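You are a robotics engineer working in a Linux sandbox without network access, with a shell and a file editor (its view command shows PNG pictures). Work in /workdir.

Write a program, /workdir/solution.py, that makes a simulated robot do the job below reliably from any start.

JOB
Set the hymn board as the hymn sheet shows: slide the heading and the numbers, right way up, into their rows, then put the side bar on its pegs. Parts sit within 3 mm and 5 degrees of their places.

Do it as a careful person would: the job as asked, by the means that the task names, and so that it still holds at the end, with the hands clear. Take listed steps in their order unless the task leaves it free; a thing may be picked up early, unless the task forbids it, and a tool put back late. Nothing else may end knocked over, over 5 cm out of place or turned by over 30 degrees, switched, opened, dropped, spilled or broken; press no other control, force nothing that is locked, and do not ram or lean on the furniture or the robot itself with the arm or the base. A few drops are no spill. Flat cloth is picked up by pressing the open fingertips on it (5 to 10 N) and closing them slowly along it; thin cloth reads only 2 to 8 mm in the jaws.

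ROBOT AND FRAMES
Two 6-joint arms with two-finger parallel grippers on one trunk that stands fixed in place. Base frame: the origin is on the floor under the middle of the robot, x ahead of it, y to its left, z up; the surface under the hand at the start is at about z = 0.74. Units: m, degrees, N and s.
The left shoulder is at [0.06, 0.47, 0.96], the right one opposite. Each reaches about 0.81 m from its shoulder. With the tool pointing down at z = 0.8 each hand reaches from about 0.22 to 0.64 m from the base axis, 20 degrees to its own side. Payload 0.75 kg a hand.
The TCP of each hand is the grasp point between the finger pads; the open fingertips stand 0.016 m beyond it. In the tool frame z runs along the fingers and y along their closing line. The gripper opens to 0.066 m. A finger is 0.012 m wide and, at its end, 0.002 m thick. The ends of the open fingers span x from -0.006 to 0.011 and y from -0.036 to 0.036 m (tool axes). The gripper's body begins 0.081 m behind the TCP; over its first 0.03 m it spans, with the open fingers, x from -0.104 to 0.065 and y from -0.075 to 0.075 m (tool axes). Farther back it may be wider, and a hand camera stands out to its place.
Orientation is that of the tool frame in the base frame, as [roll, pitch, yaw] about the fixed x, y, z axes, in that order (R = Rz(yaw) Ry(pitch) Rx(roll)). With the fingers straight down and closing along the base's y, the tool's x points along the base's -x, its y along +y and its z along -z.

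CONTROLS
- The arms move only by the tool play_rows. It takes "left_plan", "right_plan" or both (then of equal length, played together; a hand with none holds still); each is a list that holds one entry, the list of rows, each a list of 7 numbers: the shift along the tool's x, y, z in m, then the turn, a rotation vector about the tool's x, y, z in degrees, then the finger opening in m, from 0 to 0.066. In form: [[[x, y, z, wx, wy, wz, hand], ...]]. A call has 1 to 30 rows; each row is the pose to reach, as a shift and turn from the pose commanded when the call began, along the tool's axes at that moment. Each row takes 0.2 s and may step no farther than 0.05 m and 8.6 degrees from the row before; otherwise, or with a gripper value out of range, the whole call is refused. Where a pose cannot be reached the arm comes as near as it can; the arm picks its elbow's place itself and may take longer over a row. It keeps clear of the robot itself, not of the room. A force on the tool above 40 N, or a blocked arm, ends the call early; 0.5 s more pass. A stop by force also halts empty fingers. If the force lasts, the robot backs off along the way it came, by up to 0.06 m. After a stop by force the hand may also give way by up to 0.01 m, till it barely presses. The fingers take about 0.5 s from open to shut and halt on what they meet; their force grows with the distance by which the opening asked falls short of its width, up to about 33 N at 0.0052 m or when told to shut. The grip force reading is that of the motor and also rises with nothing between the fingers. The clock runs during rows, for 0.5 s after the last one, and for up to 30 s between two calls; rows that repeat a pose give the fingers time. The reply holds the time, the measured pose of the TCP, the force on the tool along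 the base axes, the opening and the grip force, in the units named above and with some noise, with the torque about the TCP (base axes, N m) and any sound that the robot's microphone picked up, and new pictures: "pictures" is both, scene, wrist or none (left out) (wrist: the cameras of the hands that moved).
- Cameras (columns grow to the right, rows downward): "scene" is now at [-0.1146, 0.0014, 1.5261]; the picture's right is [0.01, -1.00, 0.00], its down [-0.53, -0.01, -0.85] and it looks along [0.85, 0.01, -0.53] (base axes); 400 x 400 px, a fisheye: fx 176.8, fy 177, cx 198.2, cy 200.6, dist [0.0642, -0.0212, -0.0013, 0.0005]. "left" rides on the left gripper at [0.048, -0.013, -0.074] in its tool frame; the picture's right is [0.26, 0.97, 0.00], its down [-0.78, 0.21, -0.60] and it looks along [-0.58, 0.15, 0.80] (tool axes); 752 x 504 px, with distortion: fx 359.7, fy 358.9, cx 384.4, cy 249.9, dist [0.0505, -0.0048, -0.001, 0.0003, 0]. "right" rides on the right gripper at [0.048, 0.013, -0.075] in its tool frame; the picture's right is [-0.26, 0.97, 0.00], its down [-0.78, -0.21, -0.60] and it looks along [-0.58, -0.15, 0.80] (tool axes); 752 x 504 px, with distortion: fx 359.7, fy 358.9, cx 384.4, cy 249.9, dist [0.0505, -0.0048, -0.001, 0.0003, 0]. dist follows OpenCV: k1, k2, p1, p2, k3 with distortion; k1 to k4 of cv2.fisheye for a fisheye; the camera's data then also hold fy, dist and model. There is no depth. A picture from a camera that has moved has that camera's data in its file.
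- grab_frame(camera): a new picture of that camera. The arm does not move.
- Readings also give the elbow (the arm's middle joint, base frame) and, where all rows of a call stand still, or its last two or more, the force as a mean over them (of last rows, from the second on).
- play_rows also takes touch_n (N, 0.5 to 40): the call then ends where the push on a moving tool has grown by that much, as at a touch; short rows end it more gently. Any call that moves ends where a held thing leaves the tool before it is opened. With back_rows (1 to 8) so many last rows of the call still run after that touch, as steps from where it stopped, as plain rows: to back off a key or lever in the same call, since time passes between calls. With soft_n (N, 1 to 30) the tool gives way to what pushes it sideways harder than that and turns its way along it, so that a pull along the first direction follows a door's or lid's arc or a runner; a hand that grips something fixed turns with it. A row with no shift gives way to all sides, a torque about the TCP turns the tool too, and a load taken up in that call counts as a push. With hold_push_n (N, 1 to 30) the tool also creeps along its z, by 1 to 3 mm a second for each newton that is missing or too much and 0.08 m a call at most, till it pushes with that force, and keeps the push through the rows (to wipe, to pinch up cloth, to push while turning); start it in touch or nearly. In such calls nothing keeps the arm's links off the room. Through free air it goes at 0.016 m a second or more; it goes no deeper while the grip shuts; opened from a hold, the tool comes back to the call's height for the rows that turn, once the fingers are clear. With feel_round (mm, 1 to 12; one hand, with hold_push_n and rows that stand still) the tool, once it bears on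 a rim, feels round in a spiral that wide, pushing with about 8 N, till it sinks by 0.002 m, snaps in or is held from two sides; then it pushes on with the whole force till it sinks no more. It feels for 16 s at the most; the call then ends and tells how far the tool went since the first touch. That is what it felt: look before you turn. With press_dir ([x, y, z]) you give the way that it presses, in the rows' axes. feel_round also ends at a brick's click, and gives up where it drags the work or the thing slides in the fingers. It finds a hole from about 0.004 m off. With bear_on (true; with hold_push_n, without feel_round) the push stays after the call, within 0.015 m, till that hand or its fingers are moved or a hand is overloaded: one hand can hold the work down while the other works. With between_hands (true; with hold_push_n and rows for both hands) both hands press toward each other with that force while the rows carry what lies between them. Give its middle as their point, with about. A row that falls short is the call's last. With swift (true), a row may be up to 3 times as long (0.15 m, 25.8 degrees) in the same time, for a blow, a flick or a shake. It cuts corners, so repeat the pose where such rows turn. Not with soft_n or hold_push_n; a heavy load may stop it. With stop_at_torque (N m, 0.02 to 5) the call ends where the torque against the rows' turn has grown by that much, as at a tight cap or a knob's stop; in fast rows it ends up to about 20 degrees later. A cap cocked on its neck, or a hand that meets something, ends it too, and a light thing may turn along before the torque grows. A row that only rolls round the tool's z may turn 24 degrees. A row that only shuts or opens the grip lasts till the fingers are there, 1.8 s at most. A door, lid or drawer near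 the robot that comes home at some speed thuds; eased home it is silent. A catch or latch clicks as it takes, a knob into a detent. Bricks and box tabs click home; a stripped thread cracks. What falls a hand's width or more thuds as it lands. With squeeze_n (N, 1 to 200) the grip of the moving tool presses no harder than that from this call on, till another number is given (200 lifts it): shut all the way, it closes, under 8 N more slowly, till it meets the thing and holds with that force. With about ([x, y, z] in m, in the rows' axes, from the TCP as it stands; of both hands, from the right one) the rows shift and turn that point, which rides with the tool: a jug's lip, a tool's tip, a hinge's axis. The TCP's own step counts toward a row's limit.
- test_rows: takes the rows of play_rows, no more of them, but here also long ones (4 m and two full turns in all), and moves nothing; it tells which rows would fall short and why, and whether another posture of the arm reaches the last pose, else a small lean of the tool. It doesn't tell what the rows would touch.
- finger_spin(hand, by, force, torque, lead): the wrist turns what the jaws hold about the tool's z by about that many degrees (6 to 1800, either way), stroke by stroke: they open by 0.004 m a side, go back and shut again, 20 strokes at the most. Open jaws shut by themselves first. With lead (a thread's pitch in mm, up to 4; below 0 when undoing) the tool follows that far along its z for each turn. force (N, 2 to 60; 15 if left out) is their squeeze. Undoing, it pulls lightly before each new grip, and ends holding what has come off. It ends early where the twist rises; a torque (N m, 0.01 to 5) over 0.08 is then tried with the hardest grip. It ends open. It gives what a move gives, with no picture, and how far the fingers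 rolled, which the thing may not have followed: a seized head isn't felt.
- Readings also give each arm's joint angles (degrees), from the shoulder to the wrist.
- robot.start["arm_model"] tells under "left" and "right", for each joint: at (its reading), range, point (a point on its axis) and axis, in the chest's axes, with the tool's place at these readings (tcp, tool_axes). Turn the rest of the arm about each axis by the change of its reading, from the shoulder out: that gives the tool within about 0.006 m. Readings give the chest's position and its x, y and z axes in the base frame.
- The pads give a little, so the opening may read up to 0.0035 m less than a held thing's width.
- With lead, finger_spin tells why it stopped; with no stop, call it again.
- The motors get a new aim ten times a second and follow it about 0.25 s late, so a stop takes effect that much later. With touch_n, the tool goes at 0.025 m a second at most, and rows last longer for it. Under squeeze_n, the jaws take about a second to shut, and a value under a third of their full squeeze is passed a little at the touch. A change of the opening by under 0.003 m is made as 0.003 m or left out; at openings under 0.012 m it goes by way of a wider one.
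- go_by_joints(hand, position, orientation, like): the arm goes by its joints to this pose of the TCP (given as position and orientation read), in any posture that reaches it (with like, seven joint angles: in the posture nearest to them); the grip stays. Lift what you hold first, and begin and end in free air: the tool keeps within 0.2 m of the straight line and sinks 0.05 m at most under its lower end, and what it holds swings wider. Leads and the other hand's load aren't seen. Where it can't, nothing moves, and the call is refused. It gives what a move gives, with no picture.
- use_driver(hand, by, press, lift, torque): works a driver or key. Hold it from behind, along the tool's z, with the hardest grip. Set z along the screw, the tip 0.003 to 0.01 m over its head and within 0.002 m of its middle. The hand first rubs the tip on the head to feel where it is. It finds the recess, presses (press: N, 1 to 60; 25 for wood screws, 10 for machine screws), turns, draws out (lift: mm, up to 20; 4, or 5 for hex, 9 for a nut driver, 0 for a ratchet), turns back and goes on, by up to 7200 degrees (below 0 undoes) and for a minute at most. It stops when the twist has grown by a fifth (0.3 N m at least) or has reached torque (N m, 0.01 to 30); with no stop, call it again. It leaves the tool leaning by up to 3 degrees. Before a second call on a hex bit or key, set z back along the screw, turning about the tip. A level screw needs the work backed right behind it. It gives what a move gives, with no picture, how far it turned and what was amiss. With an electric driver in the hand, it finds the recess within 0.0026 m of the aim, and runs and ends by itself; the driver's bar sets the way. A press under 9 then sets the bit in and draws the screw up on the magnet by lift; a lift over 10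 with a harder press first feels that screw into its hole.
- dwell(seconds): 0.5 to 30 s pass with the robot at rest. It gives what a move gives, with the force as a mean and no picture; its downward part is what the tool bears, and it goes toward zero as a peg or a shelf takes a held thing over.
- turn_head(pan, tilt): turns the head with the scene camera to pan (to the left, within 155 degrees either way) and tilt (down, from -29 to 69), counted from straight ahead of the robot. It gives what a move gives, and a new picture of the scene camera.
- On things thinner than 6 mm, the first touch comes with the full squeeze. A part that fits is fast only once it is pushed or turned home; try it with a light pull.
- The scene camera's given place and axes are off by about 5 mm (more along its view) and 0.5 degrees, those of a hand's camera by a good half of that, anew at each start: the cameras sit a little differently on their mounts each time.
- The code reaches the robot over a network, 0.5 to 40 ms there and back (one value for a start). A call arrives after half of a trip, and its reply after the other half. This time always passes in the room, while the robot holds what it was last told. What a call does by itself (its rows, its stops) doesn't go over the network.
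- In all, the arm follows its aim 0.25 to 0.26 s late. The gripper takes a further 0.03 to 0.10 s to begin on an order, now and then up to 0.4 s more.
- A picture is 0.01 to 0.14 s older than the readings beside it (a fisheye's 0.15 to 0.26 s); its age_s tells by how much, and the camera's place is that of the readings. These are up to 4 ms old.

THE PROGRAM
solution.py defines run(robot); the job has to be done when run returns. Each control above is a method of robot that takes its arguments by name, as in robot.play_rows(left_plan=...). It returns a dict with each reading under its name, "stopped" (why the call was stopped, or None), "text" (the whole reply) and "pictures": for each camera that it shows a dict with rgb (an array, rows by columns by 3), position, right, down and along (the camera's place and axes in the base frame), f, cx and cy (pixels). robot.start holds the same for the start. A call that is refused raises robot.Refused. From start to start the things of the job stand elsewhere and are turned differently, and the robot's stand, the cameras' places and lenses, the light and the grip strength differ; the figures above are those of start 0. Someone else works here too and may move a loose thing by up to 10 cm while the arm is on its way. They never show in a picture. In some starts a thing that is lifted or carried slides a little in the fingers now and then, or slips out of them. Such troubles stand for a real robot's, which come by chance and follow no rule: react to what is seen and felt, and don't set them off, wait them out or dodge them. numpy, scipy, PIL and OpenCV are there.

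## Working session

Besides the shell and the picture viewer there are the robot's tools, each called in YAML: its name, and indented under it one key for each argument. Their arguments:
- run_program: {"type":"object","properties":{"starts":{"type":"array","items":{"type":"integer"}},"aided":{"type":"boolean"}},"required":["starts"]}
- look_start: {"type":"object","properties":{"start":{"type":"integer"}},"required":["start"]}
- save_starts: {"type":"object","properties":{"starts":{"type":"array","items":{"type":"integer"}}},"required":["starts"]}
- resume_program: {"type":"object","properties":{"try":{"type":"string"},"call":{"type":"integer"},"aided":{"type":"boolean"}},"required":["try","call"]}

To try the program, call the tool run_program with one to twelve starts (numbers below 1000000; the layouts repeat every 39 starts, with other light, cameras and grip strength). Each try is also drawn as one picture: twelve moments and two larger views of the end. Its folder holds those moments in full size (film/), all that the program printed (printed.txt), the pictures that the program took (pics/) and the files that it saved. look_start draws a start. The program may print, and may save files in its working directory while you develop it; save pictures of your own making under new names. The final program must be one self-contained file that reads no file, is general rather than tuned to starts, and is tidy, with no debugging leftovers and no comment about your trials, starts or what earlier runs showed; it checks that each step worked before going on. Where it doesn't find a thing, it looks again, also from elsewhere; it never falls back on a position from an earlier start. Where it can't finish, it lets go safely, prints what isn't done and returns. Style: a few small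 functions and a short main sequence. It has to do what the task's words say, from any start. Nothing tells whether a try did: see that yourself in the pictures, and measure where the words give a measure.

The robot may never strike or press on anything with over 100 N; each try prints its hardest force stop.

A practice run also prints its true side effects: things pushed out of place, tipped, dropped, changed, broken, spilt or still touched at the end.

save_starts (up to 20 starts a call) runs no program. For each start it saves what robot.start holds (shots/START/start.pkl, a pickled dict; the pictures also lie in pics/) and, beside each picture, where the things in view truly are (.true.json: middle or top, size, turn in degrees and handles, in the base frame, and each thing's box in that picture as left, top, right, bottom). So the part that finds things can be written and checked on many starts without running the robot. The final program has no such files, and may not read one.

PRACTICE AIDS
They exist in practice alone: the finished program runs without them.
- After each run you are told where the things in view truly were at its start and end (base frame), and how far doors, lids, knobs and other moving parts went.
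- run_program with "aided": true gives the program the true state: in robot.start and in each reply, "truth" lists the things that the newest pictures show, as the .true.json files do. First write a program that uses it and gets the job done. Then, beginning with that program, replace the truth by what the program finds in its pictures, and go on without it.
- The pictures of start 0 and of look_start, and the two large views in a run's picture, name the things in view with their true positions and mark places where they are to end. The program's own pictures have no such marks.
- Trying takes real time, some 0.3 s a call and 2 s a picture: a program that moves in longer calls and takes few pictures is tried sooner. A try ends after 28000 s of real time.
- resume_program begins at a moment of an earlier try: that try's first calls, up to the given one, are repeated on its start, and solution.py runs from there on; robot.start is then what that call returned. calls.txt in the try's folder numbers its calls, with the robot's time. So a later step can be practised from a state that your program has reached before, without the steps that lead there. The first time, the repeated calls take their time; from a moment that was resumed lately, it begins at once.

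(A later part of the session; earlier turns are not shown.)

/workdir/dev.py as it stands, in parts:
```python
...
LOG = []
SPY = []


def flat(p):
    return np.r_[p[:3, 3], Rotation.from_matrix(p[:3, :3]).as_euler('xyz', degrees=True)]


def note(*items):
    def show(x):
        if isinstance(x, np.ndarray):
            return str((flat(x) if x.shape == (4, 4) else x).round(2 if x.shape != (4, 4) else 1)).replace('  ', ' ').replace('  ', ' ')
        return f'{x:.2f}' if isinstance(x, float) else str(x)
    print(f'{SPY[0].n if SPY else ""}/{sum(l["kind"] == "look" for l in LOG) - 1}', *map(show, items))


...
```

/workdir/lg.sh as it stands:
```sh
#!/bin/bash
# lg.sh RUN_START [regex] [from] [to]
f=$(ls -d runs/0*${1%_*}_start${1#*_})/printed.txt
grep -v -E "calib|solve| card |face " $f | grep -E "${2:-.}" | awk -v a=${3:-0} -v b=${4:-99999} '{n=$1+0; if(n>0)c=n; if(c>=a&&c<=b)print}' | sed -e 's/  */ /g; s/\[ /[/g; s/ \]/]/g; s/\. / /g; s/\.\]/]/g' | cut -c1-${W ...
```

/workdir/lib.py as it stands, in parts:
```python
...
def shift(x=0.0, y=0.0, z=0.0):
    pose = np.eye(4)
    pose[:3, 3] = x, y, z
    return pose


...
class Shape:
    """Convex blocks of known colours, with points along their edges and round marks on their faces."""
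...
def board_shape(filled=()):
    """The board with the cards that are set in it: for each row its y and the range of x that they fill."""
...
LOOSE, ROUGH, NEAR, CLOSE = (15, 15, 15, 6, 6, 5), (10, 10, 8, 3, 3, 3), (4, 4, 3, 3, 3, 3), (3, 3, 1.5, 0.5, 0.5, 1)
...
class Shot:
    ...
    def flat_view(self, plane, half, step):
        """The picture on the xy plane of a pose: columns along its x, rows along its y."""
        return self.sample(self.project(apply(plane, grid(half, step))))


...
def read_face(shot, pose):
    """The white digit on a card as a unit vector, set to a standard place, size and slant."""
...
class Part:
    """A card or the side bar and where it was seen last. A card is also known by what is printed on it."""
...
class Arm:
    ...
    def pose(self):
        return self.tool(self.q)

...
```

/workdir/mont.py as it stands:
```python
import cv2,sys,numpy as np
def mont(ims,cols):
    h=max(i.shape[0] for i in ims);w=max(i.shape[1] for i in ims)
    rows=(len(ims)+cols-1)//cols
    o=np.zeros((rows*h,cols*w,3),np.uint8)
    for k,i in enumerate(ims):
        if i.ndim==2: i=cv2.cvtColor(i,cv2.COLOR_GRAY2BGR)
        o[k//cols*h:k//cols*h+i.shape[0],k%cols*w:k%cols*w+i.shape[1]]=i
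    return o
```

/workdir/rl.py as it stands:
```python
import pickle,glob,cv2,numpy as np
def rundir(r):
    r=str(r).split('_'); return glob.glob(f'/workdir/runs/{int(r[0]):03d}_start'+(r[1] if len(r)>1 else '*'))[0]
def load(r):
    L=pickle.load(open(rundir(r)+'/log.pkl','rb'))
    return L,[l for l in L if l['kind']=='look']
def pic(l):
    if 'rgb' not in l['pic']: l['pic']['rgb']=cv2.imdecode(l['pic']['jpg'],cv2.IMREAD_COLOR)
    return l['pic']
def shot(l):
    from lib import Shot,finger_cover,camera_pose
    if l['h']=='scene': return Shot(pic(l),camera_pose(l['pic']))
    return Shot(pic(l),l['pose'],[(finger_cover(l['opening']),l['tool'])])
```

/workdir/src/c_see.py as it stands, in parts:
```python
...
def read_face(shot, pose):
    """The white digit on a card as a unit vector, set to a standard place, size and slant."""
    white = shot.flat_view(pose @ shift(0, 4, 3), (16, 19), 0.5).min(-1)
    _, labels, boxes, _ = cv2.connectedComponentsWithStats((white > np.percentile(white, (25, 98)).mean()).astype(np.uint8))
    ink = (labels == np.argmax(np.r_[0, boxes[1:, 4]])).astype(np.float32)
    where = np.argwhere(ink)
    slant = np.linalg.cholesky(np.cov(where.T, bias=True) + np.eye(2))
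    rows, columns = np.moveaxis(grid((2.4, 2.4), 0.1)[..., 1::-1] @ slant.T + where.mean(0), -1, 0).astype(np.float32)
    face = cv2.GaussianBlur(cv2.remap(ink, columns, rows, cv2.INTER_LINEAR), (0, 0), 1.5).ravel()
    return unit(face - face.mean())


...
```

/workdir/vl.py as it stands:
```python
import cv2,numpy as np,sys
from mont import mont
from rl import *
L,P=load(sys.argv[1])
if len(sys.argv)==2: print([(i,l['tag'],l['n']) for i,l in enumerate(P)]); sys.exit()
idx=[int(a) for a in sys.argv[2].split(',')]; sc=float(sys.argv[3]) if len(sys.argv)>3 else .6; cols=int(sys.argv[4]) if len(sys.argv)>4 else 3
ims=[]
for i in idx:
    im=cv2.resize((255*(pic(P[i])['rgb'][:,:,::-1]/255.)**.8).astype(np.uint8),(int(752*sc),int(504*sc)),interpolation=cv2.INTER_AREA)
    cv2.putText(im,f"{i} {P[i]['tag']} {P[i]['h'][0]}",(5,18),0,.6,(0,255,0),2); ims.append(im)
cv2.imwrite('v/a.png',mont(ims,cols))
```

run_program:
  starts: [1,3,6,7]

```text
start 1: the program ran to its end; ended at 1322 s after 674 calls; force stops 0; side effects: none; picture: runs/031_start1/film.png
truly, at the start (base frame, m): hymn board middle [0.431, 0.046, 0.754], turned -84.0 degrees; side bar middle [0.438, 0.387, 0.747], turned -91.0 degrees; number card middle [0.373, 0.228, 0.754], turned -84.0 degrees; number card middle [0.451, 0.3, 0.754], turned -88.0 degrees; number card middle [0.455, 0.232, 0.754], turned -88.0 degrees; number card middle [0.288, 0.292, 0.754], turned -89.0 degrees; number card middle [0.533, 0.305, 0.754], turned -86.0 degrees; number card middle [0.298, -0.217, 0.754], turned -106.0 degrees; number card middle [0.291, 0.224, 0.754], turned -87.0 degrees; number card middle [0.378, -0.236, 0.754], turned -103.0 degrees; number card middle [0.369, 0.296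, 0.754], turned -87.0 degrees; number card middle [0.537, 0.237, 0.754], turned -88.0 degrees; number card middle [0.314, -0.151, 0.754], turned -103.0 degrees; number card middle [0.394, -0.17, 0.754], turned -102.0 degrees; heading card middle [0.49, -0.228, 0.754], turned -102.0 degrees; card rest middle [0.412, 0.264, 0.746], turned -87.0 degrees
truly, at the end (base frame, m): hymn board middle [0.44, 0.057, 0.754], turned -85.0 degrees; side bar middle [0.438, 0.387, 0.747], turned -91.0 degrees; number card middle [0.373, 0.228, 0.754], turned -84.0 degrees; number card middle [0.451, 0.3, 0.754], turned -88.0 degrees; number card middle [0.483, 0.023, 0.754], turned -85.0 degrees; number card middle [0.362, 0.011, 0.754], turned -85.0 degrees; number card middle [0.419, 0.056, 0.754], turned -85.0 degrees; number card middle [0.423, 0.018, 0.754], turned -85.0 degrees; number card middle [0.354, 0.088, 0.754], turned -85.0 degrees; number card middle [0.358, 0.05, 0.754], turned -85.0 degrees; number card middle [0.415, 0.094, 0.754], turned -85.0 degrees; number card middle [0.537, 0.237, 0.754], turned -88.0 degrees; number card middle [0.476, 0.099, 0.754], turned -85.0 degrees; number card middle [0.48, 0.061, 0.754], turned -85.0 degrees; heading card middle [0.54, 0.067, 0.754], turned -85.0 degrees; brass keeper middle [0.297, -0.465, 0.748], turned -98.0 degrees
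le
643/160 find [439.6 52.4 740. 0. 0. -84.9] 0.75 607 [440.8 53.2 740.2 -0.1 -0.6 -84.8]
645/161 twins 0.69 [348.2 78. 740.6 -0.8 -2.3 -84. ] 0.67 [416.8 90.1 752.1 0.7 0.5 -86. ] 0.99 [539.2 233.9 749.7 1.3 1.4 -88.1]
645/161 carry 38.00 0.78 left [90. -4. -0.] [-0. -3.92] [ 81. -143.2 10.5 0.  0.  0. ]
647/162   board 0.52 109 [439.6 52.3 739.7 -0. -0.6 -84.9] [ 0.85 -1.24 -0.52 0.05 0.07 -0.13]
647/162   part 0.96 0.85 241 [-172.3 113.8 11.8 -0.5 1.9 -3.4] [-1.49 -0.83 0.31 -1.85 -0.07 -0.1 ] [ 0.04 0.83 1.9 0.63 -1.19 0.18]
647/162   face 0.5344814
trying again: a part is not where it was
647/162 trouble
651/163 find [439.6 52.3 740. 0. 0. -84.9] 0.76 613 [440.7 53.2 740.2 -0.1 -0.7 -84.7]
653/164 twins 0.68 [350.3 79.6 743.2 -0.9 -1.8 -84.7] 0.64 [416.4 89.7 751.2 1.4 0.5 -85.5] 0.99 [539.5 233.7 749.3 0.8 0.2 -88.1]
653/164 carry 38.00 0.78 left [90. -4. -0.] [-0. -3.92] [ 81. -143.2 10.5 0.  0.  0. ]
655/165   board 0.47 108 [439.3 52.2 739.8 -0. -0.7 -84.9] [ 0.92 -1.51 -0.37 0.04 -0.01 -0.17]
655/165   part 0.97 0.85 240 [-172.5 114.1 12.5 -0.1 1.9 -3.5] [-1.96 -0.94 1.16 -0.97 0.98 -0.14] [ 0.04 0.76 1.55 0.21 -1.08 0.19]
655/165   face 0.31243685
trying again: a part is not where it was
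655/165 trouble
659/166 find [439.3 52.2 740. 0. 0. -84.9] 0.74 600 [441. 53.4 740.2 -0.1 -0.6 -84.8]
661/167 twins 0.70 [348.6 78.1 740.9 -1.2 -1.9 -84.1] 0.67 [416.9 89.7 752.3 1.2 0.7 -87. ] 1.00 [539.4 233.7 749.6 1. 1.3 -88. ]
661/167 carry 38.00 0.78 left [90. -4. -0.] [-0. -3.92] [ 81. -143.2 10.5 0.  0.  0. ]
663/168   board 0.50 110 [439.5 52.3 740. -0. -0.6 -84.9] [ 0.92 -1.62 -0.2 0.03 -0.03 -0.13]
663/168   part 0.95 0.85 239 [-172.4 113.8 12. -0.7 1.6 -3.4] [-1.92 -0.63 0.47 -1.74 -0.34 -0.11] [ 0.01 0.87 2.01 0.8 -0.72 0.1 ]
663/168   face 0.3624964
trying again: a part is not where it was
663/168 trouble
667/169 find [439.5 52.3 740. 0. 0. -84.9] 0.72 575 [440.9 53.3 740.2 -0.1 -0.7 -84.7]
669/170 twins 0.70 [348.9 78.4 741.9 -1.2 -1.5 -84.3] 0.69 [416.2 89.4 751.8 1.6 1.2 -86.5] 1.00 [539.1 233.7 750. 0.9 0.6 -88. ]
669/170 carry 38.00 0.78 left [90. -4. -0.] [-0. -3.92] [ 81. -143.2 10.5 0.  0.  0. ]
671/171   board 0.49 109 [439.3 52.2 739.8 -0.1 -0.7 -84.9] [ 1. -1.71 -0.47 0. 0.02 -0.18]
671/171   part 0.96 0.86 242 [-172.4 113.8 12.1 -0.6 1.5 -3.3] [-1.88 -0.54 -0.04 -1.54 0.19 -0.07] [ 0. 0.86 1.95 0.76 -0.64 0.07]
671/171   face 0.3578053
trying again: a part is not where it was
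671/171 trouble
The job is not done: a card could not be set

start 3: the program ran to its end; ended at 1027 s after 498 calls; force stops 0; side effects: none; picture: runs/031_start3/film.png
truly, at the start (base frame, m): hymn board middle [0.391, 0.027, 0.754], turned -89.0 degrees; side bar middle [0.362, 0.383, 0.747], turned 75.0 degrees; number card middle [0.333, 0.195, 0.754], turned -88.0 degrees; number card middle [0.416, 0.263, 0.754], turned -91.0 degrees; number card middle [0.415, 0.195, 0.754], turned -92.0 degrees; number card middle [0.252, 0.264, 0.754], turned -93.0 degrees; number card middle [0.498, 0.262, 0.754], turned -90.0 degrees; number card middle [0.258, -0.28, 0.754], turned -99.0 degrees; number card middle [0.251, 0.196, 0.754], turned -90.0 degrees; number card middle [0.34, -0.29, 0.754], turned -96.0 degrees; number card middle [0.334, 0.263, 0.754], turned -91.0 degrees; number card middle [0.497, 0.194, 0.754], turned -92.0 degrees; number card middle [0.267, -0.213, 0.754], turned -97.0 degrees; number card middle [0.348, -0.223, 0.754], turned -95.0 degrees; heading card middle [0.45, -0.27, 0.754], turned -96.0 degrees; card rest middle [0.374, 0.229, 0.746], turned -91.0 degrees
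truly, at the end (base frame, m): hymn board middle [0.394, 0.034, 0.754], turned -89.0 degrees; side bar middle [0.362, 0.383, 0.747], turned 75.0 degrees; number card middle [0.251, 0.031, 0.754], turned -89.0 degrees; number card middle [0.252, -0.007, 0.754], turned -89.0 degrees; number card middle [0.436, -0.002, 0.754], turned -89.0 degrees; number card middle [0.314, -0.005, 0.754], turned -89.0 degrees; number card middle [0.373, 0.034, 0.754], turned -89.0 degrees; number card middle [0.375, -0.004, 0.754], turned -89.0 degrees; number card middle [0.311, 0.071, 0.754], turned -89.0 degrees; number card middle [0.312, 0.033, 0.754], turned -89.0 degrees; number card middle [0.372, 0.072, 0.754], turned -89.0 degrees; number card middle [0.25, 0.069, 0.754], turned -89.0 degrees; number card middle [0.433, 0.074, 0.754], turned -89.0 degrees; number card middle [0.434, 0.036, 0.754], turned -89.0 degrees; heading card middle [0.496, 0.037, 0.754], turned -89.0 degrees; ticket drum middle [0.421, -0.475, 0.795], turned 180.0 degrees
.9 -1.3 -0.3 -2.3] [-1.28 -1.27 -1.03 -1.38 -0.1 -0.02] [-0.15 0.42 0.86 1.45 0.12 0.21]
454/113   face 0.9939867
456/114   board 0.54 34 [389.8 35.7 739.7 0.1 0.1 -87.1] [ 0.49 -3.62 -0.52 0.11 0.03 -0.72]
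456/114   part 0.92 0.93 242 [ 82.6 -138. 32.1 0.7 0.3 0.8] [0.33 0.23 0.5 0.66 0.45 0.15] [-0.04 0.13 0.41 1.2 -0.23 0.2 ]
456/114   face 0.9929817
457/114   aim True [ 0. -0.5 0.9 0.1 -0.2 -0.1]
458/114   down [ 2.3 0.4 0.9 -0. -0.6 0.2] [-0.3 2.6 3. ]
459/115   board 0.55 43 [389.7 39.1 738.9 0.2 0.3 -87.1] [-3.38 0.01 -0.86 0.15 0.2 0.04]
459/115   part 0.65 0.92 240 [ 83.6 -143. 11.7 0. -0.5 0.3] [ 0.22 -0.17 0.34 0.02 0.05 0.06] [-0.07 0.11 0.55 1.06 -0.21 0.12]
459/115   face 0.99279195
459/115   miss [2.56 0.24 1.24]
463/116   board 0.66 69 [389. 39. 738.5 0.2 0.2 -87. ] [-3.34 -0.72 -1.21 0.08 0.13 0.08]
463/116   part 0.92 0.98 255 [ 83.9 -144.  8.6 -0.5 -0.3 1.3] [ 0.35 -1.04 -3.19 -0.47 0.2 1. ] [-0.03 -0.2 0.1 1.16 -0.52 0.04]
463/116   face 0.99341536
463/116 push 0.00 right [-90. -20. -0.] 23 47.00
467/117   board 0.71 190 [394. 36.2 739.8 -0.3 -0.1 -86.5] [-0.31 4.21 0.04 -0.42 -0.18 0.58]
467/117   part 0.70 0.96 249 [ 86.9 -142.8 10.4 -0.8 -0.1 1. ] [ 3.01 1.08 1.87 -0.33 0.21 -0.31] [ 0.09 -0.19 0.47 1.19 0.41 -0.07]
467/117   face 0.9941742
471/117   press [ 0.6 0.7 -1.3 0.1 -0.1 0.2] [-4.4 -8.3 7.8] 22.30
472/117   pushed [ 8.1 5.9 -0.3 -0.2 -1.1 -0.7] [ -6.7 -19.2 11.4]
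475/118   board 0.66 259 [393.4 37.1 740.2 -0. 0.1 -86.6] [-0.88 -0.62 0.46 0.31 0.18 -0.02]
475/118   part 0.67 0.97 252 [ 37.3 -143. 10.9 -1.4 -0.2 0.1] [ 1.32 0.16 -1.14 -1.36 -0.23 0.09] [-0.15 0.38 2.26 1.53 0.34 0.04]
475/118   face 0.9953539
475/118 SET -143.20 56.35
480/119 find [1101. 15. 740. 0. 0. 0.]
480/119 find [1101. 15. 740. 0. 0. 0.]
482/120 find [569. 436.9 740. 0. 0. -3. ]
484/121 find [569. 436.9 740. 0. 0. -3. ] 0.30 111 [584.5 470. 739.2 -0.9 0.2 1.8]
487/122 find [ 751.5 -143.2 740.  0.  0. 84. ]
489/123 find [ 751.5 -143.2 740.  0.  0. 84. ] 0.35 115 [745.1 -38.3 744. -0.4 0.2 121.9]
489/123 find [ 888.8 -157.6 740.  0.  0. 84. ]
491/124 find [ 888.8 -157.6 740.  0.  0. 84. ] 0.44 160 [ 872.9 -124.1 741.5 -0.6 -2.3 120.7]
491/124 find [ 853. -153.8 740.  0.  0. 84. ]
493/125 find [ 853. -153.8 740.  0.  0. 84. ] 0.47 191 [ 920.5 -148.9 747.7 -4.9 -4.3 111.9]
495/126 find [ 808.2 -149.1 740.  0.  0. 84. ]
497/127 find [ 808.2 -149.1 740.  0.  0. 84. ] 0.47 175 [ 843. -203.1 730.9 4.3 -0.8 106.1]
The job is not done: the side bar was not found

start 6: the program ran to its end; ended at 1186 s after 559 calls; force stops 0; side effects: none; picture: runs/031_start6/film.png
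truly, at the start (base frame, m): hymn board middle [0.436, 0.141, 0.754], turned -88.0 degrees; side bar middle [0.482, 0.542, 0.747], turned -90.0 degrees; number card middle [0.426, 0.343, 0.754], turned -87.0 degrees; number card middle [0.508, 0.411, 0.754], turned -90.0 degrees; number card middle [0.508, 0.343, 0.754], turned -91.0 degrees; number card middle [0.344, 0.41, 0.754], turned -92.0 degrees; number card middle [0.59, 0.412, 0.754], turned -89.0 degrees; number card middle [0.338, -0.092, 0.754], turned -99.0 degrees; number card middle [0.344, 0.342, 0.754], turned -89.0 degrees; number card middle [0.42, -0.101, 0.754], turned -96.0 degrees; number card middle [0.426, 0.411, 0.754], turned -90.0 degrees; number card middle [0.59, 0.344, 0.754], turned -91.0 degrees; number card middle [0.346, -0.024, 0.754], turned -97.0 degrees; number card middle [0.428, -0.034, 0.754], turned -95.0 degrees; heading card middle [0.53, -0.08, 0.754], turned -96.0 degrees; card rest middle [0.467, 0.377, 0.746], turned -90.0 degrees
truly, at the end (base frame, m): hymn board middle [0.436, 0.141, 0.754], turned -88.0 degrees; side bar middle [0.482, 0.542, 0.747], turned -90.0 degrees; number card middle [0.426, 0.343, 0.754], turned -87.0 degrees; number card middle [0.508, 0.411, 0.754], turned -90.0 degrees; number card middle [0.477, 0.105, 0.754], turned -88.0 degrees; number card middle [0.414, 0.179, 0.754], turned -88.0 degrees; number card middle [0.59, 0.412, 0.754], turned -89.0 degrees; number card middle [0.417, 0.103, 0.754], turned -88.0 degrees; number card middle [0.415, 0.141, 0.754], turned -88.0 degrees; number card middle [0.42, -0.101, 0.754], turned -96.0 degrees; number card middle [0.426, 0.411, 0.754], turned -90.0 degrees; number card middle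 [0.59, 0.344, 0.754], turned -91.0 degrees; number card middle [0.475, 0.181, 0.754], turned -88.0 degrees; number card middle [0.476, 0.143, 0.754], turned -88.0 degrees; heading card middle [0.53, -0.08, 0.754], turned -96.0 degrees; raffle sign middle [0.292, -0.565, 0.768], turned -90.0 degrees
6] [ 0.21 -0.27 0.99 0.61 -1.77 -0.12] [ 0.14 -0.24 0.58 -0.74 0.27 0.11]
515/123   face 0.5923208
trying again: a part is not where it was
515/123 trouble
520/124 find [439.7 144.8 740. 0. 0. -87.3] 0.77 639 [439.6 144.8 740.5 0.1 -0.7 -87.3]
522/125 twins 0.68 [415. 178. 746.1 -0.2 -1.9 -85.8] 0.66 [593. 351.3 753.1 4.5 1.9 -89.5] 0.66 [427.3 415.7 751.9 1.7 -0.3 -88.7] 1.00 [591.3 419. 749.4 -0.2 1.5 -87.7]
522/125 carry 38.00 0.64 left [-90. -4. 0.] [0. 3.92] [ 81. -82.2 10.5 0. 0. 0. ]
525/126   part 0.99 0.95 261 [-266.6 163.9 13.7 -0.5 0.6 -0.5] [-0.02 -0.7 1.7 -0.17 -1.61 -0.05] [ 0.05 -0.04 0.01 0.28 0.22 0.03]
525/126   face 0.59173965
trying again: a part is not where it was
525/126 trouble
530/127 find [439.6 144.8 740. 0. 0. -87.3] 0.77 630 [439.8 144.8 740.4 0.1 -0.7 -87.3]
532/128 twins 0.70 [414.7 178. 746.3 -0.1 -1.1 -86.8] 0.73 [380.8 177.1 749. 5.3 -0.6 92.7] 0.66 [592.7 351. 752.8 4.4 1.9 -89.7] 0.66 [427.5 415.6 753. 2.2 -1.4 -88.4] 1.00 [591. 418.9 749.8 -0.6 0.7 -87.8]
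532/128 carry 38.00 0.65 left [-90. -4. 0.] [0. 3.92] [ 81. -82.2 10.5 0. 0. 0. ]
535/129   part 0.97 0.95 261 [-266.9 163.7 12.8 0.4 0.9 -0.5] [-0.35 -0.41 0.65 1.17 -0.46 0.06] [ 0.17 -0.25 0.73 -0.73 -0.15 0.05]
535/129   face 0.59124935
trying again: a part is not where it was
535/129 trouble
540/130 find [439.8 144.8 740. 0. 0. -87.3] 0.77 642 [439.5 144.6 740.7 0.1 -0.7 -87.3]
542/131 twins 0.68 [414.9 178.1 746.4 -0.4 -1.3 -86.3] 0.81 [381. 177.6 749. 4.4 -1.3 92.2] 0.65 [592.9 351.1 752.6 4.5 1.4 -89.6] 0.65 [426.3 415.5 750.4 1. -0.4 -88.7] 1.00 [591.2 419.2 750. -0.6 1.5 -87.8]
542/131 carry 38.00 0.65 left [-90. -4. 0.] [0. 3.92] [ 81. -82.2 10.5 0. 0. 0. ]
545/132   part 1.00 0.96 264 [-267. 164.1 12.8 0.2 1. -0.5] [-0.18 -0.64 0.32 0.92 -1.21 0.03] [ 0.15 -0.22 0.6 -0.47 -0.17 0.07]
545/132   face 0.58609897
trying again: a part is not where it was
545/132 trouble
550/133 find [439.5 144.6 740. 0. 0. -87.3] 0.79 651 [439.8 144.7 740.5 0.1 -0.7 -87.3]
552/134 twins 0.68 [414.6 178. 745.6 -0.3 -0.7 -87.2] 0.65 [592.9 351.6 753.2 4.3 2.9 -89.6] 0.69 [427.8 416. 752.9 2.1 -0.7 -88.6] 1.00 [591.2 419.3 749.5 -0.8 2.2 -87.7]
552/134 carry 38.00 0.66 left [-90. -4. 0.] [0. 3.92] [ 81. -82.2 10.5 0. 0. 0. ]
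555/135   part 0.99 0.97 267 [-266.7 164.2 13.1 0.5 0.9 -0.6] [ 0.15 -0.18 0.99 1.37 -1.98 -0.11] [ 0.15 -0.25 0.63 -0.72 0.01 0.11]
555/135   face 0.58736074
trying again: a part is not where it was
555/135 trouble
The job is not done: a card could not be set

start 7: the program ran to its end; ended at 1694 s after 864 calls; force stops 0; side effects: none; picture: runs/031_start7/film.png
truly, at the start (base frame, m): hymn board middle [0.457, 0.115, 0.754], turned -90.0 degrees; side bar middle [0.459, 0.458, 0.747], turned -98.0 degrees; number card middle [0.362, 0.284, 0.754], turned -88.0 degrees; number card middle [0.445, 0.351, 0.754], turned -91.0 degrees; number card middle [0.444, 0.283, 0.754], turned -92.0 degrees; number card middle [0.281, 0.353, 0.754], turned -93.0 degrees; number card middle [0.527, 0.35, 0.754], turned -89.0 degrees; number card middle [0.297, -0.136, 0.754], turned -91.0 degrees; number card middle [0.28, 0.285, 0.754], turned -90.0 degrees; number card middle [0.379, -0.134, 0.754], turned -88.0 degrees; number card middle [0.363, 0.352, 0.754], turned -91.0 degrees; number card middle [0.526, 0.282, 0.754], turned -92.0 degrees; number card middle [0.296, -0.068, 0.754], turned -89.0 degrees; number card middle [0.378, -0.066, 0.754], turned -87.0 degrees; heading card middle [0.485, -0.097, 0.754], turned -88.0 degrees; card rest middle [0.403, 0.318, 0.746], turned -91.0 degrees
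truly, at the end (base frame, m): hymn board middle [0.455, 0.108, 0.754], turned -92.0 degrees; side bar middle [0.446, 0.038, 0.772], turned -91.0 degrees; number card middle [0.496, 0.146, 0.754], turned -92.0 degrees; number card middle [0.494, 0.108, 0.754], turned -92.0 degrees; number card middle [0.493, 0.069, 0.754], turned -92.0 degrees; number card middle [0.436, 0.148, 0.754], turned -92.0 degrees; number card middle [0.433, 0.11, 0.754], turned -92.0 degrees; number card middle [0.313, 0.153, 0.754], turned -92.0 degrees; number card middle [0.374, 0.15, 0.754], turned -92.0 degrees; number card middle [0.373, 0.112, 0.754], turned -92.0 degrees; number card middle [0.371, 0.074, 0.754], turned -92.0 degrees; number card middle [0.432, 0.072, 0.754], turned -92.0 degrees; number card middle [0.312, 0.115, 0.754], turned -92.0 degrees; number card middle [0.311, 0.077, 0.754], turned -92.0 degrees; heading card middle [0.556, 0.105, 0.754], turned -92.0 degrees; brass keeper middle [0.297, -0.415, 0.748], turned -98.0 degrees
. 0. 0. -91.8] 0.32 296 [469.8 146.8 741. 0.3 -1.4 -90.6]
835/210 find [1079.3 28.4 740.  0.  0. -87. ]
835/210 find [1079.3 28.4 740.  0.  0. -87. ]
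835/210 find [843.5 58.1 740. 0. 0. 93. ]
835/210 find [843.5 58.1 740. 0. 0. 93. ]
837/211 find [411.7 182.1 740. 0. 0. 84. ] 0.18 116 [435.1 202.7 735.1 0.4 7.1 90.8]
839/212 find [411.7 182.1 740. 0. 0. 84. ] 0.21 176 [430.8 174.8 729.8 -2.3 -1.1 90.2]
839/212 find [1093.7 27.8 740.  0.  0. -75. ]
839/212 find [1093.7 27.8 740.  0.  0. -75. ]
839/212 find [1038.9 -175. 740.  0.  0. 93. ]
839/212 find [1038.9 -175. 740.  0.  0. 93. ]
839/212 find [1042.3 -161.7 740.  0.  0. 87. ]
839/212 find [1042.3 -161.7 740.  0.  0. 87. ]
trying again: the board was not found
839/212 trouble
841/213 find [472.5 139.6 740. 0. 0. -91.8] 0.37 318 [470.1 116.9 741.6 0.1 -0.7 -90.9]
843/214 find [472.5 139.6 740. 0. 0. -91.8] 0.31 291 [469.6 147.3 740.9 0.2 -1.6 -90.4]
847/215 find [1079.3 28.4 740.  0.  0. -87. ]
847/215 find [1079.3 28.4 740.  0.  0. -87. ]
847/215 find [843.5 58.1 740. 0. 0. 93. ]
847/215 find [843.5 58.1 740. 0. 0. 93. ]
849/216 find [411.7 182.1 740. 0. 0. 84. ] 0.15 107 [430.6 175.1 732.2 -2.6 0.5 90.4]
851/217 find [411.7 182.1 740. 0. 0. 84. ] 0.22 182 [430.1 174.6 732.9 -0.2 0.1 90.5]
851/217 find [1093.7 27.8 740.  0.  0. -75. ]
851/217 find [1093.7 27.8 740.  0.  0. -75. ]
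851/217 find [1038.9 -175. 740.  0.  0. 93. ]
851/217 find [1038.9 -175. 740.  0.  0. 93. ]
851/217 find [1042.3 -161.7 740.  0.  0. 87. ]
851/217 find [1042.3 -161.7 740.  0.  0. 87. ]
trying again: the board was not found
851/217 trouble
853/218 find [472.5 139.6 740. 0. 0. -91.8] 0.35 298 [470. 117.3 741.3 0.1 -0.7 -90.9]
855/219 find [472.5 139.6 740. 0. 0. -91.8] 0.31 295 [469.9 146.9 741. 0.2 -1.3 -90.6]
859/220 find [1079.3 28.4 740.  0.  0. -87. ]
859/220 find [1079.3 28.4 740.  0.  0. -87. ]
859/220 find [843.5 58.1 740. 0. 0. 93. ]
859/220 find [843.5 58.1 740. 0. 0. 93. ]
861/221 find [411.7 182.1 740. 0. 0. 84. ] 0.17 119 [430.2 175.2 731.6 -3.1 1.3 90.8]
863/222 find [411.7 182.1 740. 0. 0. 84. ] 0.23 190 [430.3 174.3 732.8 -0.2 -0.1 90.5]
863/222 find [1093.7 27.8 740.  0.  0. -75. ]
863/222 find [1093.7 27.8 740.  0.  0. -75. ]
863/222 find [1038.9 -175. 740.  0.  0. 93. ]
863/222 find [1038.9 -175. 740.  0.  0. 93. ]
863/222 find [1042.3 -161.7 740.  0.  0. 87. ]
863/222 find [1042.3 -161.7 740.  0.  0. 87. ]
trying again: the board was not found
863/222 trouble
The job is not done: the side bar could not be set
```

```bash
cd /workdir && python3 - <<'EOF'
s=open('dev.py').read()
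s=s.replace('''*map(show, items))
''','''*map(show, items), file=NOTES)
''',1).replace("SPY = []\n","SPY = []\nNOTES = open('notes.txt', 'w')\n_print = print\n\n\ndef print(*items, file=None):\n    _print(*items, file=NOTES, flush=True)\n    if file is None:\n        _print(SPY[0].n if SPY else '', *items)\n")
open('dev.py','w').write(s)
s=open('lg.sh').read().replace('/printed.txt','/notes.txt; [ -f $f ] || f=${f%notes.txt}printed.txt'); open('lg.sh','w').write(s)
EOF
python3 vl.py 31_1 161,162,165 0.6 3; cp v/a.png v/b.png; python3 vl.py 31_6 125,126,129 0.6 3; python3 -c "
import cv2,numpy as np
cv2.imwrite('v/a.png',np.vstack([cv2.imread('v/b.png'),cv2.imread('v/a.png')]))"; for s in 1 3 6 7; do echo == $s; grep -c trying runs/031_start$s/printed.txt; grep trying runs/031_start$s/printed.txt | sort | uniq -c; grep -h face runs/031_start$s/printed.txt | awk '{printf "%.2f ", $3}' | tr ' ' '\n' | sort | uniq -c | head -12 | tr '\n' ' '; done
```

```text
== 1
25
     24 trying again: a part is not where it was
      1 trying again: the right arm was stopped: stopped in row 5 (right hand): the held thing left the tool; the commanded pose is now the measured one
      1 0.29       1 0.31       2 0.33       1 0.34       2 0.36       1 0.39       1 0.40       3 0.42       1 0.44       2 0.45       1 0.46       1 0.47 == 3
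1
      1 trying again: the part has turned between the fingers
     35 0.99      54 1.00 == 6
19
     18 trying again: a part is not where it was
      1 trying again: the part does not go in
      1 0.38       1 0.52       1 0.53       1 0.54       1 0.56       1 0.57       1 0.58      15 0.59       3 0.60       1 0.64       1 0.65       1 0.70 == 7
18
     15 trying again: the board was not found
      2 trying again: the left arm did not get where it was sent
      1 trying again: the part does not go in
      1 0.61       1 0.78       1 0.89       1 0.91       1 0.92       1 0.96       3 0.97       5 0.98      42 0.99      28 1.00 
```

View /workdir/v/a.png

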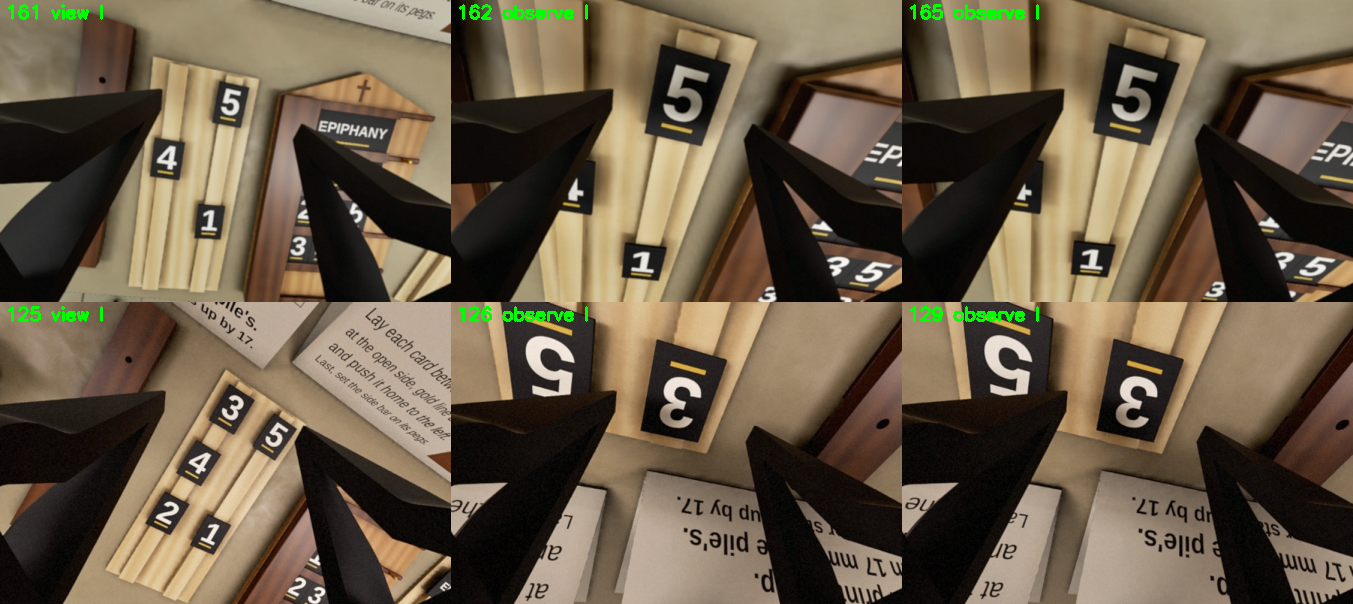

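```bash
cd /workdir && cat >> rl.py <<'EOF'
def state(l):
    import lib
    p=l['part']; part=None
    if p:
        shape={38:lib.NUMBER,114:lib.HEADING,49:lib.BAR}[round(p['width'])]
        part=lib.Part.__new__(lib.Part); part.shape=part.printing=shape; part.pose=p['pose']; part.face=p['face']; part.learnt=2
        if shape is not lib.BAR: part.printing=lib.Shape([(lib.BLACK,shape.corners[0])],np.inf,p['marks'])
    return part,l['board'],lib.board_shape(l['filled'].items())
EOF
cat > t21.py <<'EOF'
from lib import *
from rl import *
from mont import mont
ims=[]
for r,i in (('31_1',162),('31_6',126)):
    L,P=load(r); l=P[i]; s=shot(l); part,board,model=state(l)
    fit,o=part.fit(s,part.pose,NEAR,10); f=read_face(s,fit.pose); print(fit.share,f@part.face)
    def im(v): return cv2.cvtColor(cv2.resize(cv2.normalize(v.reshape(49,49),None,0,255,cv2.NORM_MINMAX).astype(np.uint8),(260,308))[::-1].copy(),cv2.COLOR_GRAY2BGR)
    ims+=[im(part.face),im(f),cv2.resize(s.flat_view(fit.pose@shift(0,4,3),(16,19),.5)[::-1,:,::-1].astype(np.uint8),(260,308)),cv2.resize(s.flat_view(o.pose@shift(0,4,3),(16,19),.5)[::-1,:,::-1].astype(np.uint8),(260,308))]
cv2.imwrite('v/a.png',mont(ims,4))
EOF
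python3 t21.py
```

```text
0.8546099290780141 0.5309686
0.9563636363636364 0.59368116
```

View /workdir/v/a.png

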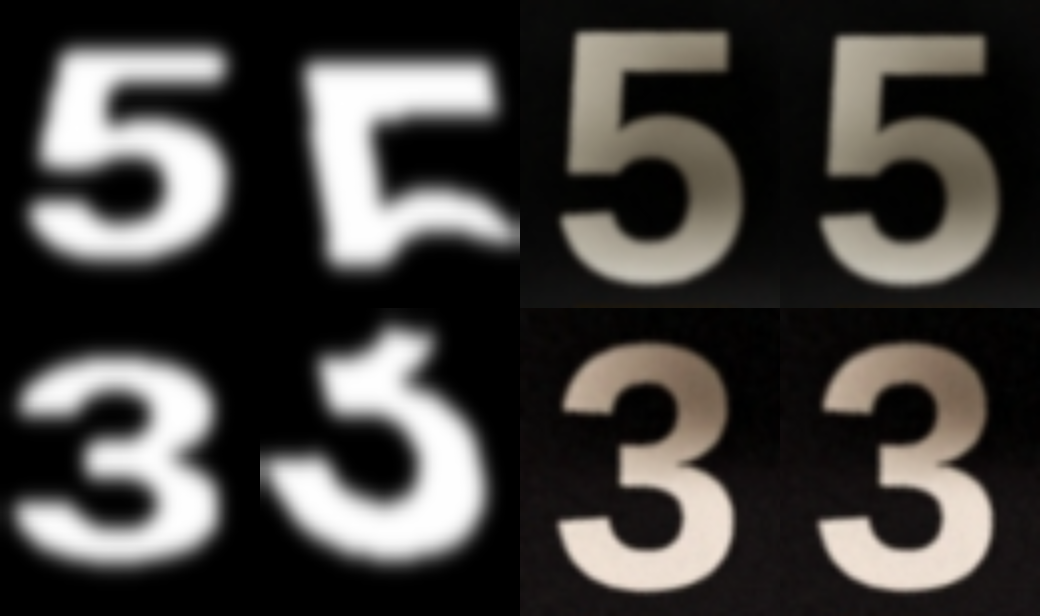

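```bash
cd /workdir && python3 - <<'EOF'
def sub(path, old, new):
    s=open(path).read(); assert s.count(old)==1,(path,old[:60],s.count(old)); open(path,'w').write(s.replace(old,new))
sub('src/c_see.py','''    _, labels, boxes, _ = cv2.connectedComponentsWithStats((white > np.percentile(white, (25, 98)).mean()).astype(np.uint8))
''','''    white = white - np.percentile(white, 25)
    brightest = np.maximum(cv2.dilate(white, np.ones((9, 9))), 0.5 * np.percentile(white, 98))
    _, labels, boxes, _ = cv2.connectedComponentsWithStats((white > 0.5 * brightest).astype(np.uint8))
''')
EOF
./build.sh dev.py; python3 t21.py; python3 - <<'EOF'
import sys; sys.path.insert(0,'/workdir')
from rl import *
from mont import mont
L,P=load('31_3'); a=cv2.resize(pic(P[119])['rgb'][:,:,::-1],None,fx=2,fy=2,interpolation=cv2.INTER_CUBIC)[200:700]
L,P=load('31_7'); b=pic(P[213])['rgb'][:500,:,::-1]
cv2.imwrite('/workdir/v/a.png',np.hstack([a,b]))
EOF
W=170 ./lg.sh 31_7 . 0 99999 | awk '/carry 49/{p=1} p' | head -90
```

```text
0.8546099290780141 0.9932545
0.9563636363636364 0.99704885
508/122 carry 49.00 1.79 left [-90 4 -0] [0 17.46] [83.5 -21.2 9 0 0 0]
511/123 part 0.96 0.98 219 [-332.1 -11.7 2.7 0.4 0.1 -6.6] [0.26 -0.86 0.62 0.27 0.25 0.14] [0 -0.15 -0.01 0.04 -0.02 -0.01]
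514/123 at True [-0.8 0.2 -0.1 -0.1 0.2 -0]
515/123 shut 48.80 [-0.7 0.2 -0.1 -0.1 0.2 -0]
517/124 part 0.90 0.90 187 [-333.2 -12.4 35 0.4 0.5 -6.5] [-0.29 0.24 -0.75 0.51 0.33 0.04] [-0 0.03 -0 -0.01 0.01 0]
trying again: the left arm did not get where it was sent
524/124 trouble
530/125 find [479 133.5 740 0 0 -90.1] 0.70 585 [479.2 131.4 739.8 -0.3 -0.6 -90]
532/126 find [468 465.6 740 0 0 -96.7] 0.88 336 [468.8 466.2 739 -0.3 0.1 -96.6]
532/126 carry 49.00 1.78 left [-90 4 -0] [0 17.46] [83.5 -21.2 9 0 0 0]
535/127 part 1.00 1.00 223 [-334.6 -11.4 3.6 0.1 0.5 -6.4] [0.19 -0.75 0.73 0.2 -0.34 0.14] [0 -0.01 0.01 -0 -0.03 -0]
539/127 at True [-0.4 -0.5 -0.8 -0.1 -0.1 0]
540/127 shut 48.80 [-0.4 -0.5 -0.8 -0.1 -0.1 0]
542/128 part 0.89 0.90 186 [-334.7 -12.7 36.3 0.2 0.6 -6.2] [-0.13 -0.06 -0.24 0.26 0.09 -0.03] [-0.01 0.07 -0.02 0 0.06 0]
544/129 board 0.62 135 [476.5 131.8 740.4 -0.3 -0.1 -89.6] [-0.41 -2.67 0.61 -0.01 0.53 0.46]
544/129 part 0.93 0.93 194 [122.3 -23.8 59.6 0.8 -1.3 -0.5] [0.32 0.13 -0.06 0.15 -0.05 -0.11] [0 0.02 0.01 -0 -0.01 0]
548/129 aim True [0.1 0.2 0.8 0 -0 0.2]
549/129 down [-0.5 1.3 6.5 0.2 -0.1 -0] [-4.3 4.5 10.2]
550/130 board 0.60 70 [478 132.2 740.9 -0.3 -0.3 -89.9] [-0.35 1.48 0.54 -0.07 -0.16 -0.32]
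550/130 part 0.93 0.95 195 [83.2 -20.5 15.5 1.8 -0.1 -0.1] [0.18 -0.66 -0.03 1.63 0.04 -0.09] [0 -0.02 -0 0 -0.01 -0]
550/130 miss [0.47 0.7 9.43]
553/131 board 0.60 135 [478.3 131.3 739.7 -0.1 -0.2 -89.6] [0.61 1.81 -0.75 0.13 -0.13 -0.05]
553/131 part 0.90 0.90 187 [117.4 -32 62.8 0.6 -0.2 0] [0.27 0.58 0.01 0.21 0.11 -0.02] [0.01 -0.05 0.02 -0 -0.06 -0]
562/131 aim True [0.1 -0.5 -0.4 0.2 -0.1 0.1]
563/131 down [-0.1 0.5 2.4 0.2 0 -0.3] [-14.2 15.4 5.7]
564/132 board 0.57 67 [479.1 132.2 740.3 -0.2 -0.3 -89.9] [-0.93 0.79 0.66 -0.07 -0.09 -0.23]
564/132 part 0.93 0.94 195 [83.6 -21.8 12.2 0.2 0.1 -0.3] [0.17 -1.1 0.75 0.08 0.06 0.01] [0.01 -0.04 0.02 -0 -0.03 0]
564/132 miss [0.52 0.63 3.56]
568/133 board 0.54 121 [478.6 131.6 741.7 -0.9 -0.2 -90] [-0.35 0.23 2.05 -0.73 0.09 -0.35]
568/133 part 0.96 0.96 218 [84.2 -21.9 9.9 0.9 0 0.1] [0.61 -0.04 -2.26 0.63 -0.07 0.36] [-0 -0.01 -0.01 0.01 0.02 -0]
568/133 carry 49.00 1.00 left [90 -12 -0] [-0 -20.32] [83.5 -21.2 9 0 0 0]
571/134 board 0.64 91 [478 131.6 741.2 -0.4 0 -89.9] [0.04 -0.61 -0.54 0.47 0.17 0.05]
571/134 part 0.97 0.98 227 [82.2 -19.7 11.1 0.5 -0.2 -0] [-2 2.15 1.15 -0.33 -0.23 -0.12] [-0.01 0.04 0.03 -0 0.03 -0]
573/134 at True [-1.2 0.1 -0.2 -0 -0 0.3]
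574/134 shut 48.80 [-0.5 -0.2 -0.1 0.1 -0 0.2]
576/135 board 0.76 37 [477.7 131.6 742.3 -0.2 -0.1 -89.7] [-0 -0.23 1.16 0.17 -0.07 0.19]
576/135 part 0.95 0.96 161 [80.9 -21.8 42.6 -0.5 0.6 -0.1] [-1.05 -0.61 -0.38 -0.84 0.64 -0.15] [0.01 -0.07 -0.02 0.04 -0.09 0.02]
578/136 board 0.90 56 [476.7 133.8 740.7 -0 0.2 -89.8] [-2.21 -1.21 -0.52 0.38 0.22 0.18]
578/136 part 0.88 0.86 147 [129.3 -22.7 56.6 -0.7 -0.5 -0.1] [-0.06 -0.35 -0.3 -0.07 -0.39 0.05] [0.03 -0.04 -0.04 -0.01 -0.11 -0]
599/136 aim True [-0.2 -0.3 0.1 0 0.2 0.2]
600/136 down [-0.8 0.4 6.4 0.1 0.5 -0.2] [-6.1 5.2 13.5]
601/137 board 0.62 13 [478.6 133.8 741.2 0.1 0.2 -89.7] [-0 1.86 0.49 0.11 -0.07 0.1]
601/137 part 0.92 0.94 161 [82.1 -19.8 16.4 0.7 1.3 -0.2] [-0.67 0.96 1.03 0.64 0.77 0] [-0.08 0.17 0.13 -0.01 0.39 -0.01]
601/137 miss [1.81 1.38 8.59]
604/138 board 0.83 57 [475.4 135.4 741.2 0 0.3 -90.3] [-1.66 -1.32 0.51 0.06 0.03 -0.55]
604/138 part 0.80 0.84 149 [129.9 -18.3 55.5 1.3 -0 1] [-0.12 0.04 0.83 1.6 -0.08 -0.05] [0.02 -0.27 -0.75 -0.38 -0.37 0.05]
620/138 aim True [0 0 -0 -0 0.1 0.1]
621/138 down [-0.9 0.7 2.6 -0.1 0.2 -0.2] [0.6 -0.1 4.1]
622/139 board 0.78 29 [477.7 135.1 741.3 0.1 0.3 -90.8] [0.31 2.28 0.1 0.07 -0.01 -0.53]
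622/139 part 0.95 0.95 169 [82 -19.5 11.6 -0.1 0.5 -0.4] [-0.55 0.91 -0.02 -0.08 0.33 -0.16] [0 -0.01 -0.02 -0 -0.03 0]
622/139 miss [2.07 1.66 2.83]
625/140 board 0.83 52 [475.3 135.8 741.2 0.1 0.3 -90.5] [-0.37 -0.12 0.02 0.08 0.05 -0.16]
625/140 part 0.63 0.94 155 [128.1 -21.7 54.8 -3.6 -0.5 0.1] [-0.28 -0.76 -0.88 -3.44 -0.54 -0.27] [0.15 0.12 1.15 0.76 -0.03 -0.1]
631/140 aim True [0.1 0.2 -0.8 0.2 0.1 -0.1]
632/140 down [-0.9 0.4 6.5 0.3 0.4 -0.3] [-3.7 3.4 13]
633/141 board 0.59 13 [476.9 135.8 741.4 0.2 0.3 -90.6] [-0 1.61 0.23 0.06 -0.03 -0.1]
633/141 part 0.96 0.98 161 [82 -20.3 16.1 0.7 1.2 -0.2] [-0.67 0.55 0.56 0.38 0.86 0.09] [-0.07 0.14 0.12 0 0.35 -0]
633/141 miss [1.86 0.92 8.15]
636/142 board 0.91 64 [473.5 138 741.4 0.2 0.4 -91.4] [-2.16 -1.8 0.23 0.05 0.1 -0.88]
636/142 part 0.91 0.91 157 [130.6 -18.2 55.5 1.3 0.1 1.3] [-0.44 -0.13 -0.48 1.43 0.13 0] [0.09 -0.15 -0.14 -0.02 -0.37 -0]
641/142 aim True [-0.4 -0.3 -1.1 -0.1 0.1 0]
642/142 down [-0.9 0.7 6.5 -0 0.3 -0.2] [-7.4 8.4 13.4]
643/143 board 0.55 11 [475.1 137.9 741.5 0.2 0.4 -91.3] [-0 1.61 0.05 0 -0.02 0.07]
643/143 part 0.98 0.97 167 [82.1 -20 16.1 0.6 0.8 -0.1] [-0.5 0.53 0.63 0.64 0.52 0.12] [-0.04 0.05 0.08 0 0.21 -0]
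643/143 miss [1.56 1.23 8.15]
646/144 board 0.86 55 [472.6 139.4 741.6 0.2 0.5 -91.8] [-1.42 -0.91 0.19 0.01 0.07 -0.46]
646/144 part 0.90 0.91 161 [130.2 -19.8 54.6 0.2 0 0.8] [-0.13 -0.02 -0.76 0.51 -0.1 -0.03] [0.02 -0.06 -0.04 0.01 -0.06 -0]
653/144 aim True [-0.1 0.3 0.7 0 0.3 0]
654/144 down [-0.5 1.3 4.2 0.2 0.3 -0.2] [-0.2 0.3 13.6]
655/145 board 0.82 41 [474.3 139.5 741.6 0.2 0.5 -91.8] [-0.18 1.63 -0.03 0.05 -0.01 0.03]
655/145 part 0.96 0.97 173 [82.4 -19.4 14.4 1 -0.5 -0.2] [-0.57 0.53 1.21 0.78 -0.78 0.02] [-0.09 0.15 0.15 0 0.46 -0]
655/145 miss [1.33 1.84 7]
658/146 board 0.80 51 [472.5 139.6 741.6 0.2 0.6 -91.8] [-0.2 -0.19 0.01 -0.01 0.07 0.05]
658/146 part 0.91 0.93 167 [127.6 -22.2 54.6 -0.1 0.9 0.3] [-0.75 -0.15 0.04 -0.08 0.92 0.03] [0.18 -0.33 -0.33 -0.06 -0.76 -0]
673/146 aim True [0.1 0.1 -0.1 0 0.4 -0.1]
674/146 down [-0.6 0.8 6.1 0.3 -0 -0.3] [-1.6 0.6 14]
675/147 board 0.64 14 [473.9 139.6 741.7 0.2 0.5 -91.6] [-0 1.42 0.06 0.02 -0.03 0.18]
675/147 part 0.93 0.95 169 [82.3 -19.9 16.1 0.6 1.1 -0.1] [-0.64 0.43 0.98 0.29 1.16 0.12] [0.08 -0.11 -0.11 -0 -0.36 0]
675/147 miss [1.41 1.27 8.11]
trying again: the part does not go in
680/147 trouble
685/148 find [472.5 139.6 740 0 0 -91.8] 0.37 319 [469.7 117.6 741.2 0.2 -0.9 -90.8]
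687/149 find [472.5 139.6 740 0 0 -91.8] 0.32 320 [468.4 67 739.8 -0.5 0.1 -91]
691/150 find [1079.3 28.4 740 0 0 -87]
691/150 find [1079.3 28.4 740 0 0 -87]
691/150 find [843.5 58.1 740 0 0 93]
691/150 find [843.5 58.1 740 0 0 93]
693/151 find [411.7 182.1 740 0 0 84] 0.17 121 [430.9 175.8 730.5 -3.2 1 89.9]
695/152 find [411.7 182.1 740 0 0 84] 0.20 170 [431.1 175.1 728.4 -2.8 -1.6 90.1]
695/152 find [1093.7 27.8 740 0 0 -75]
```

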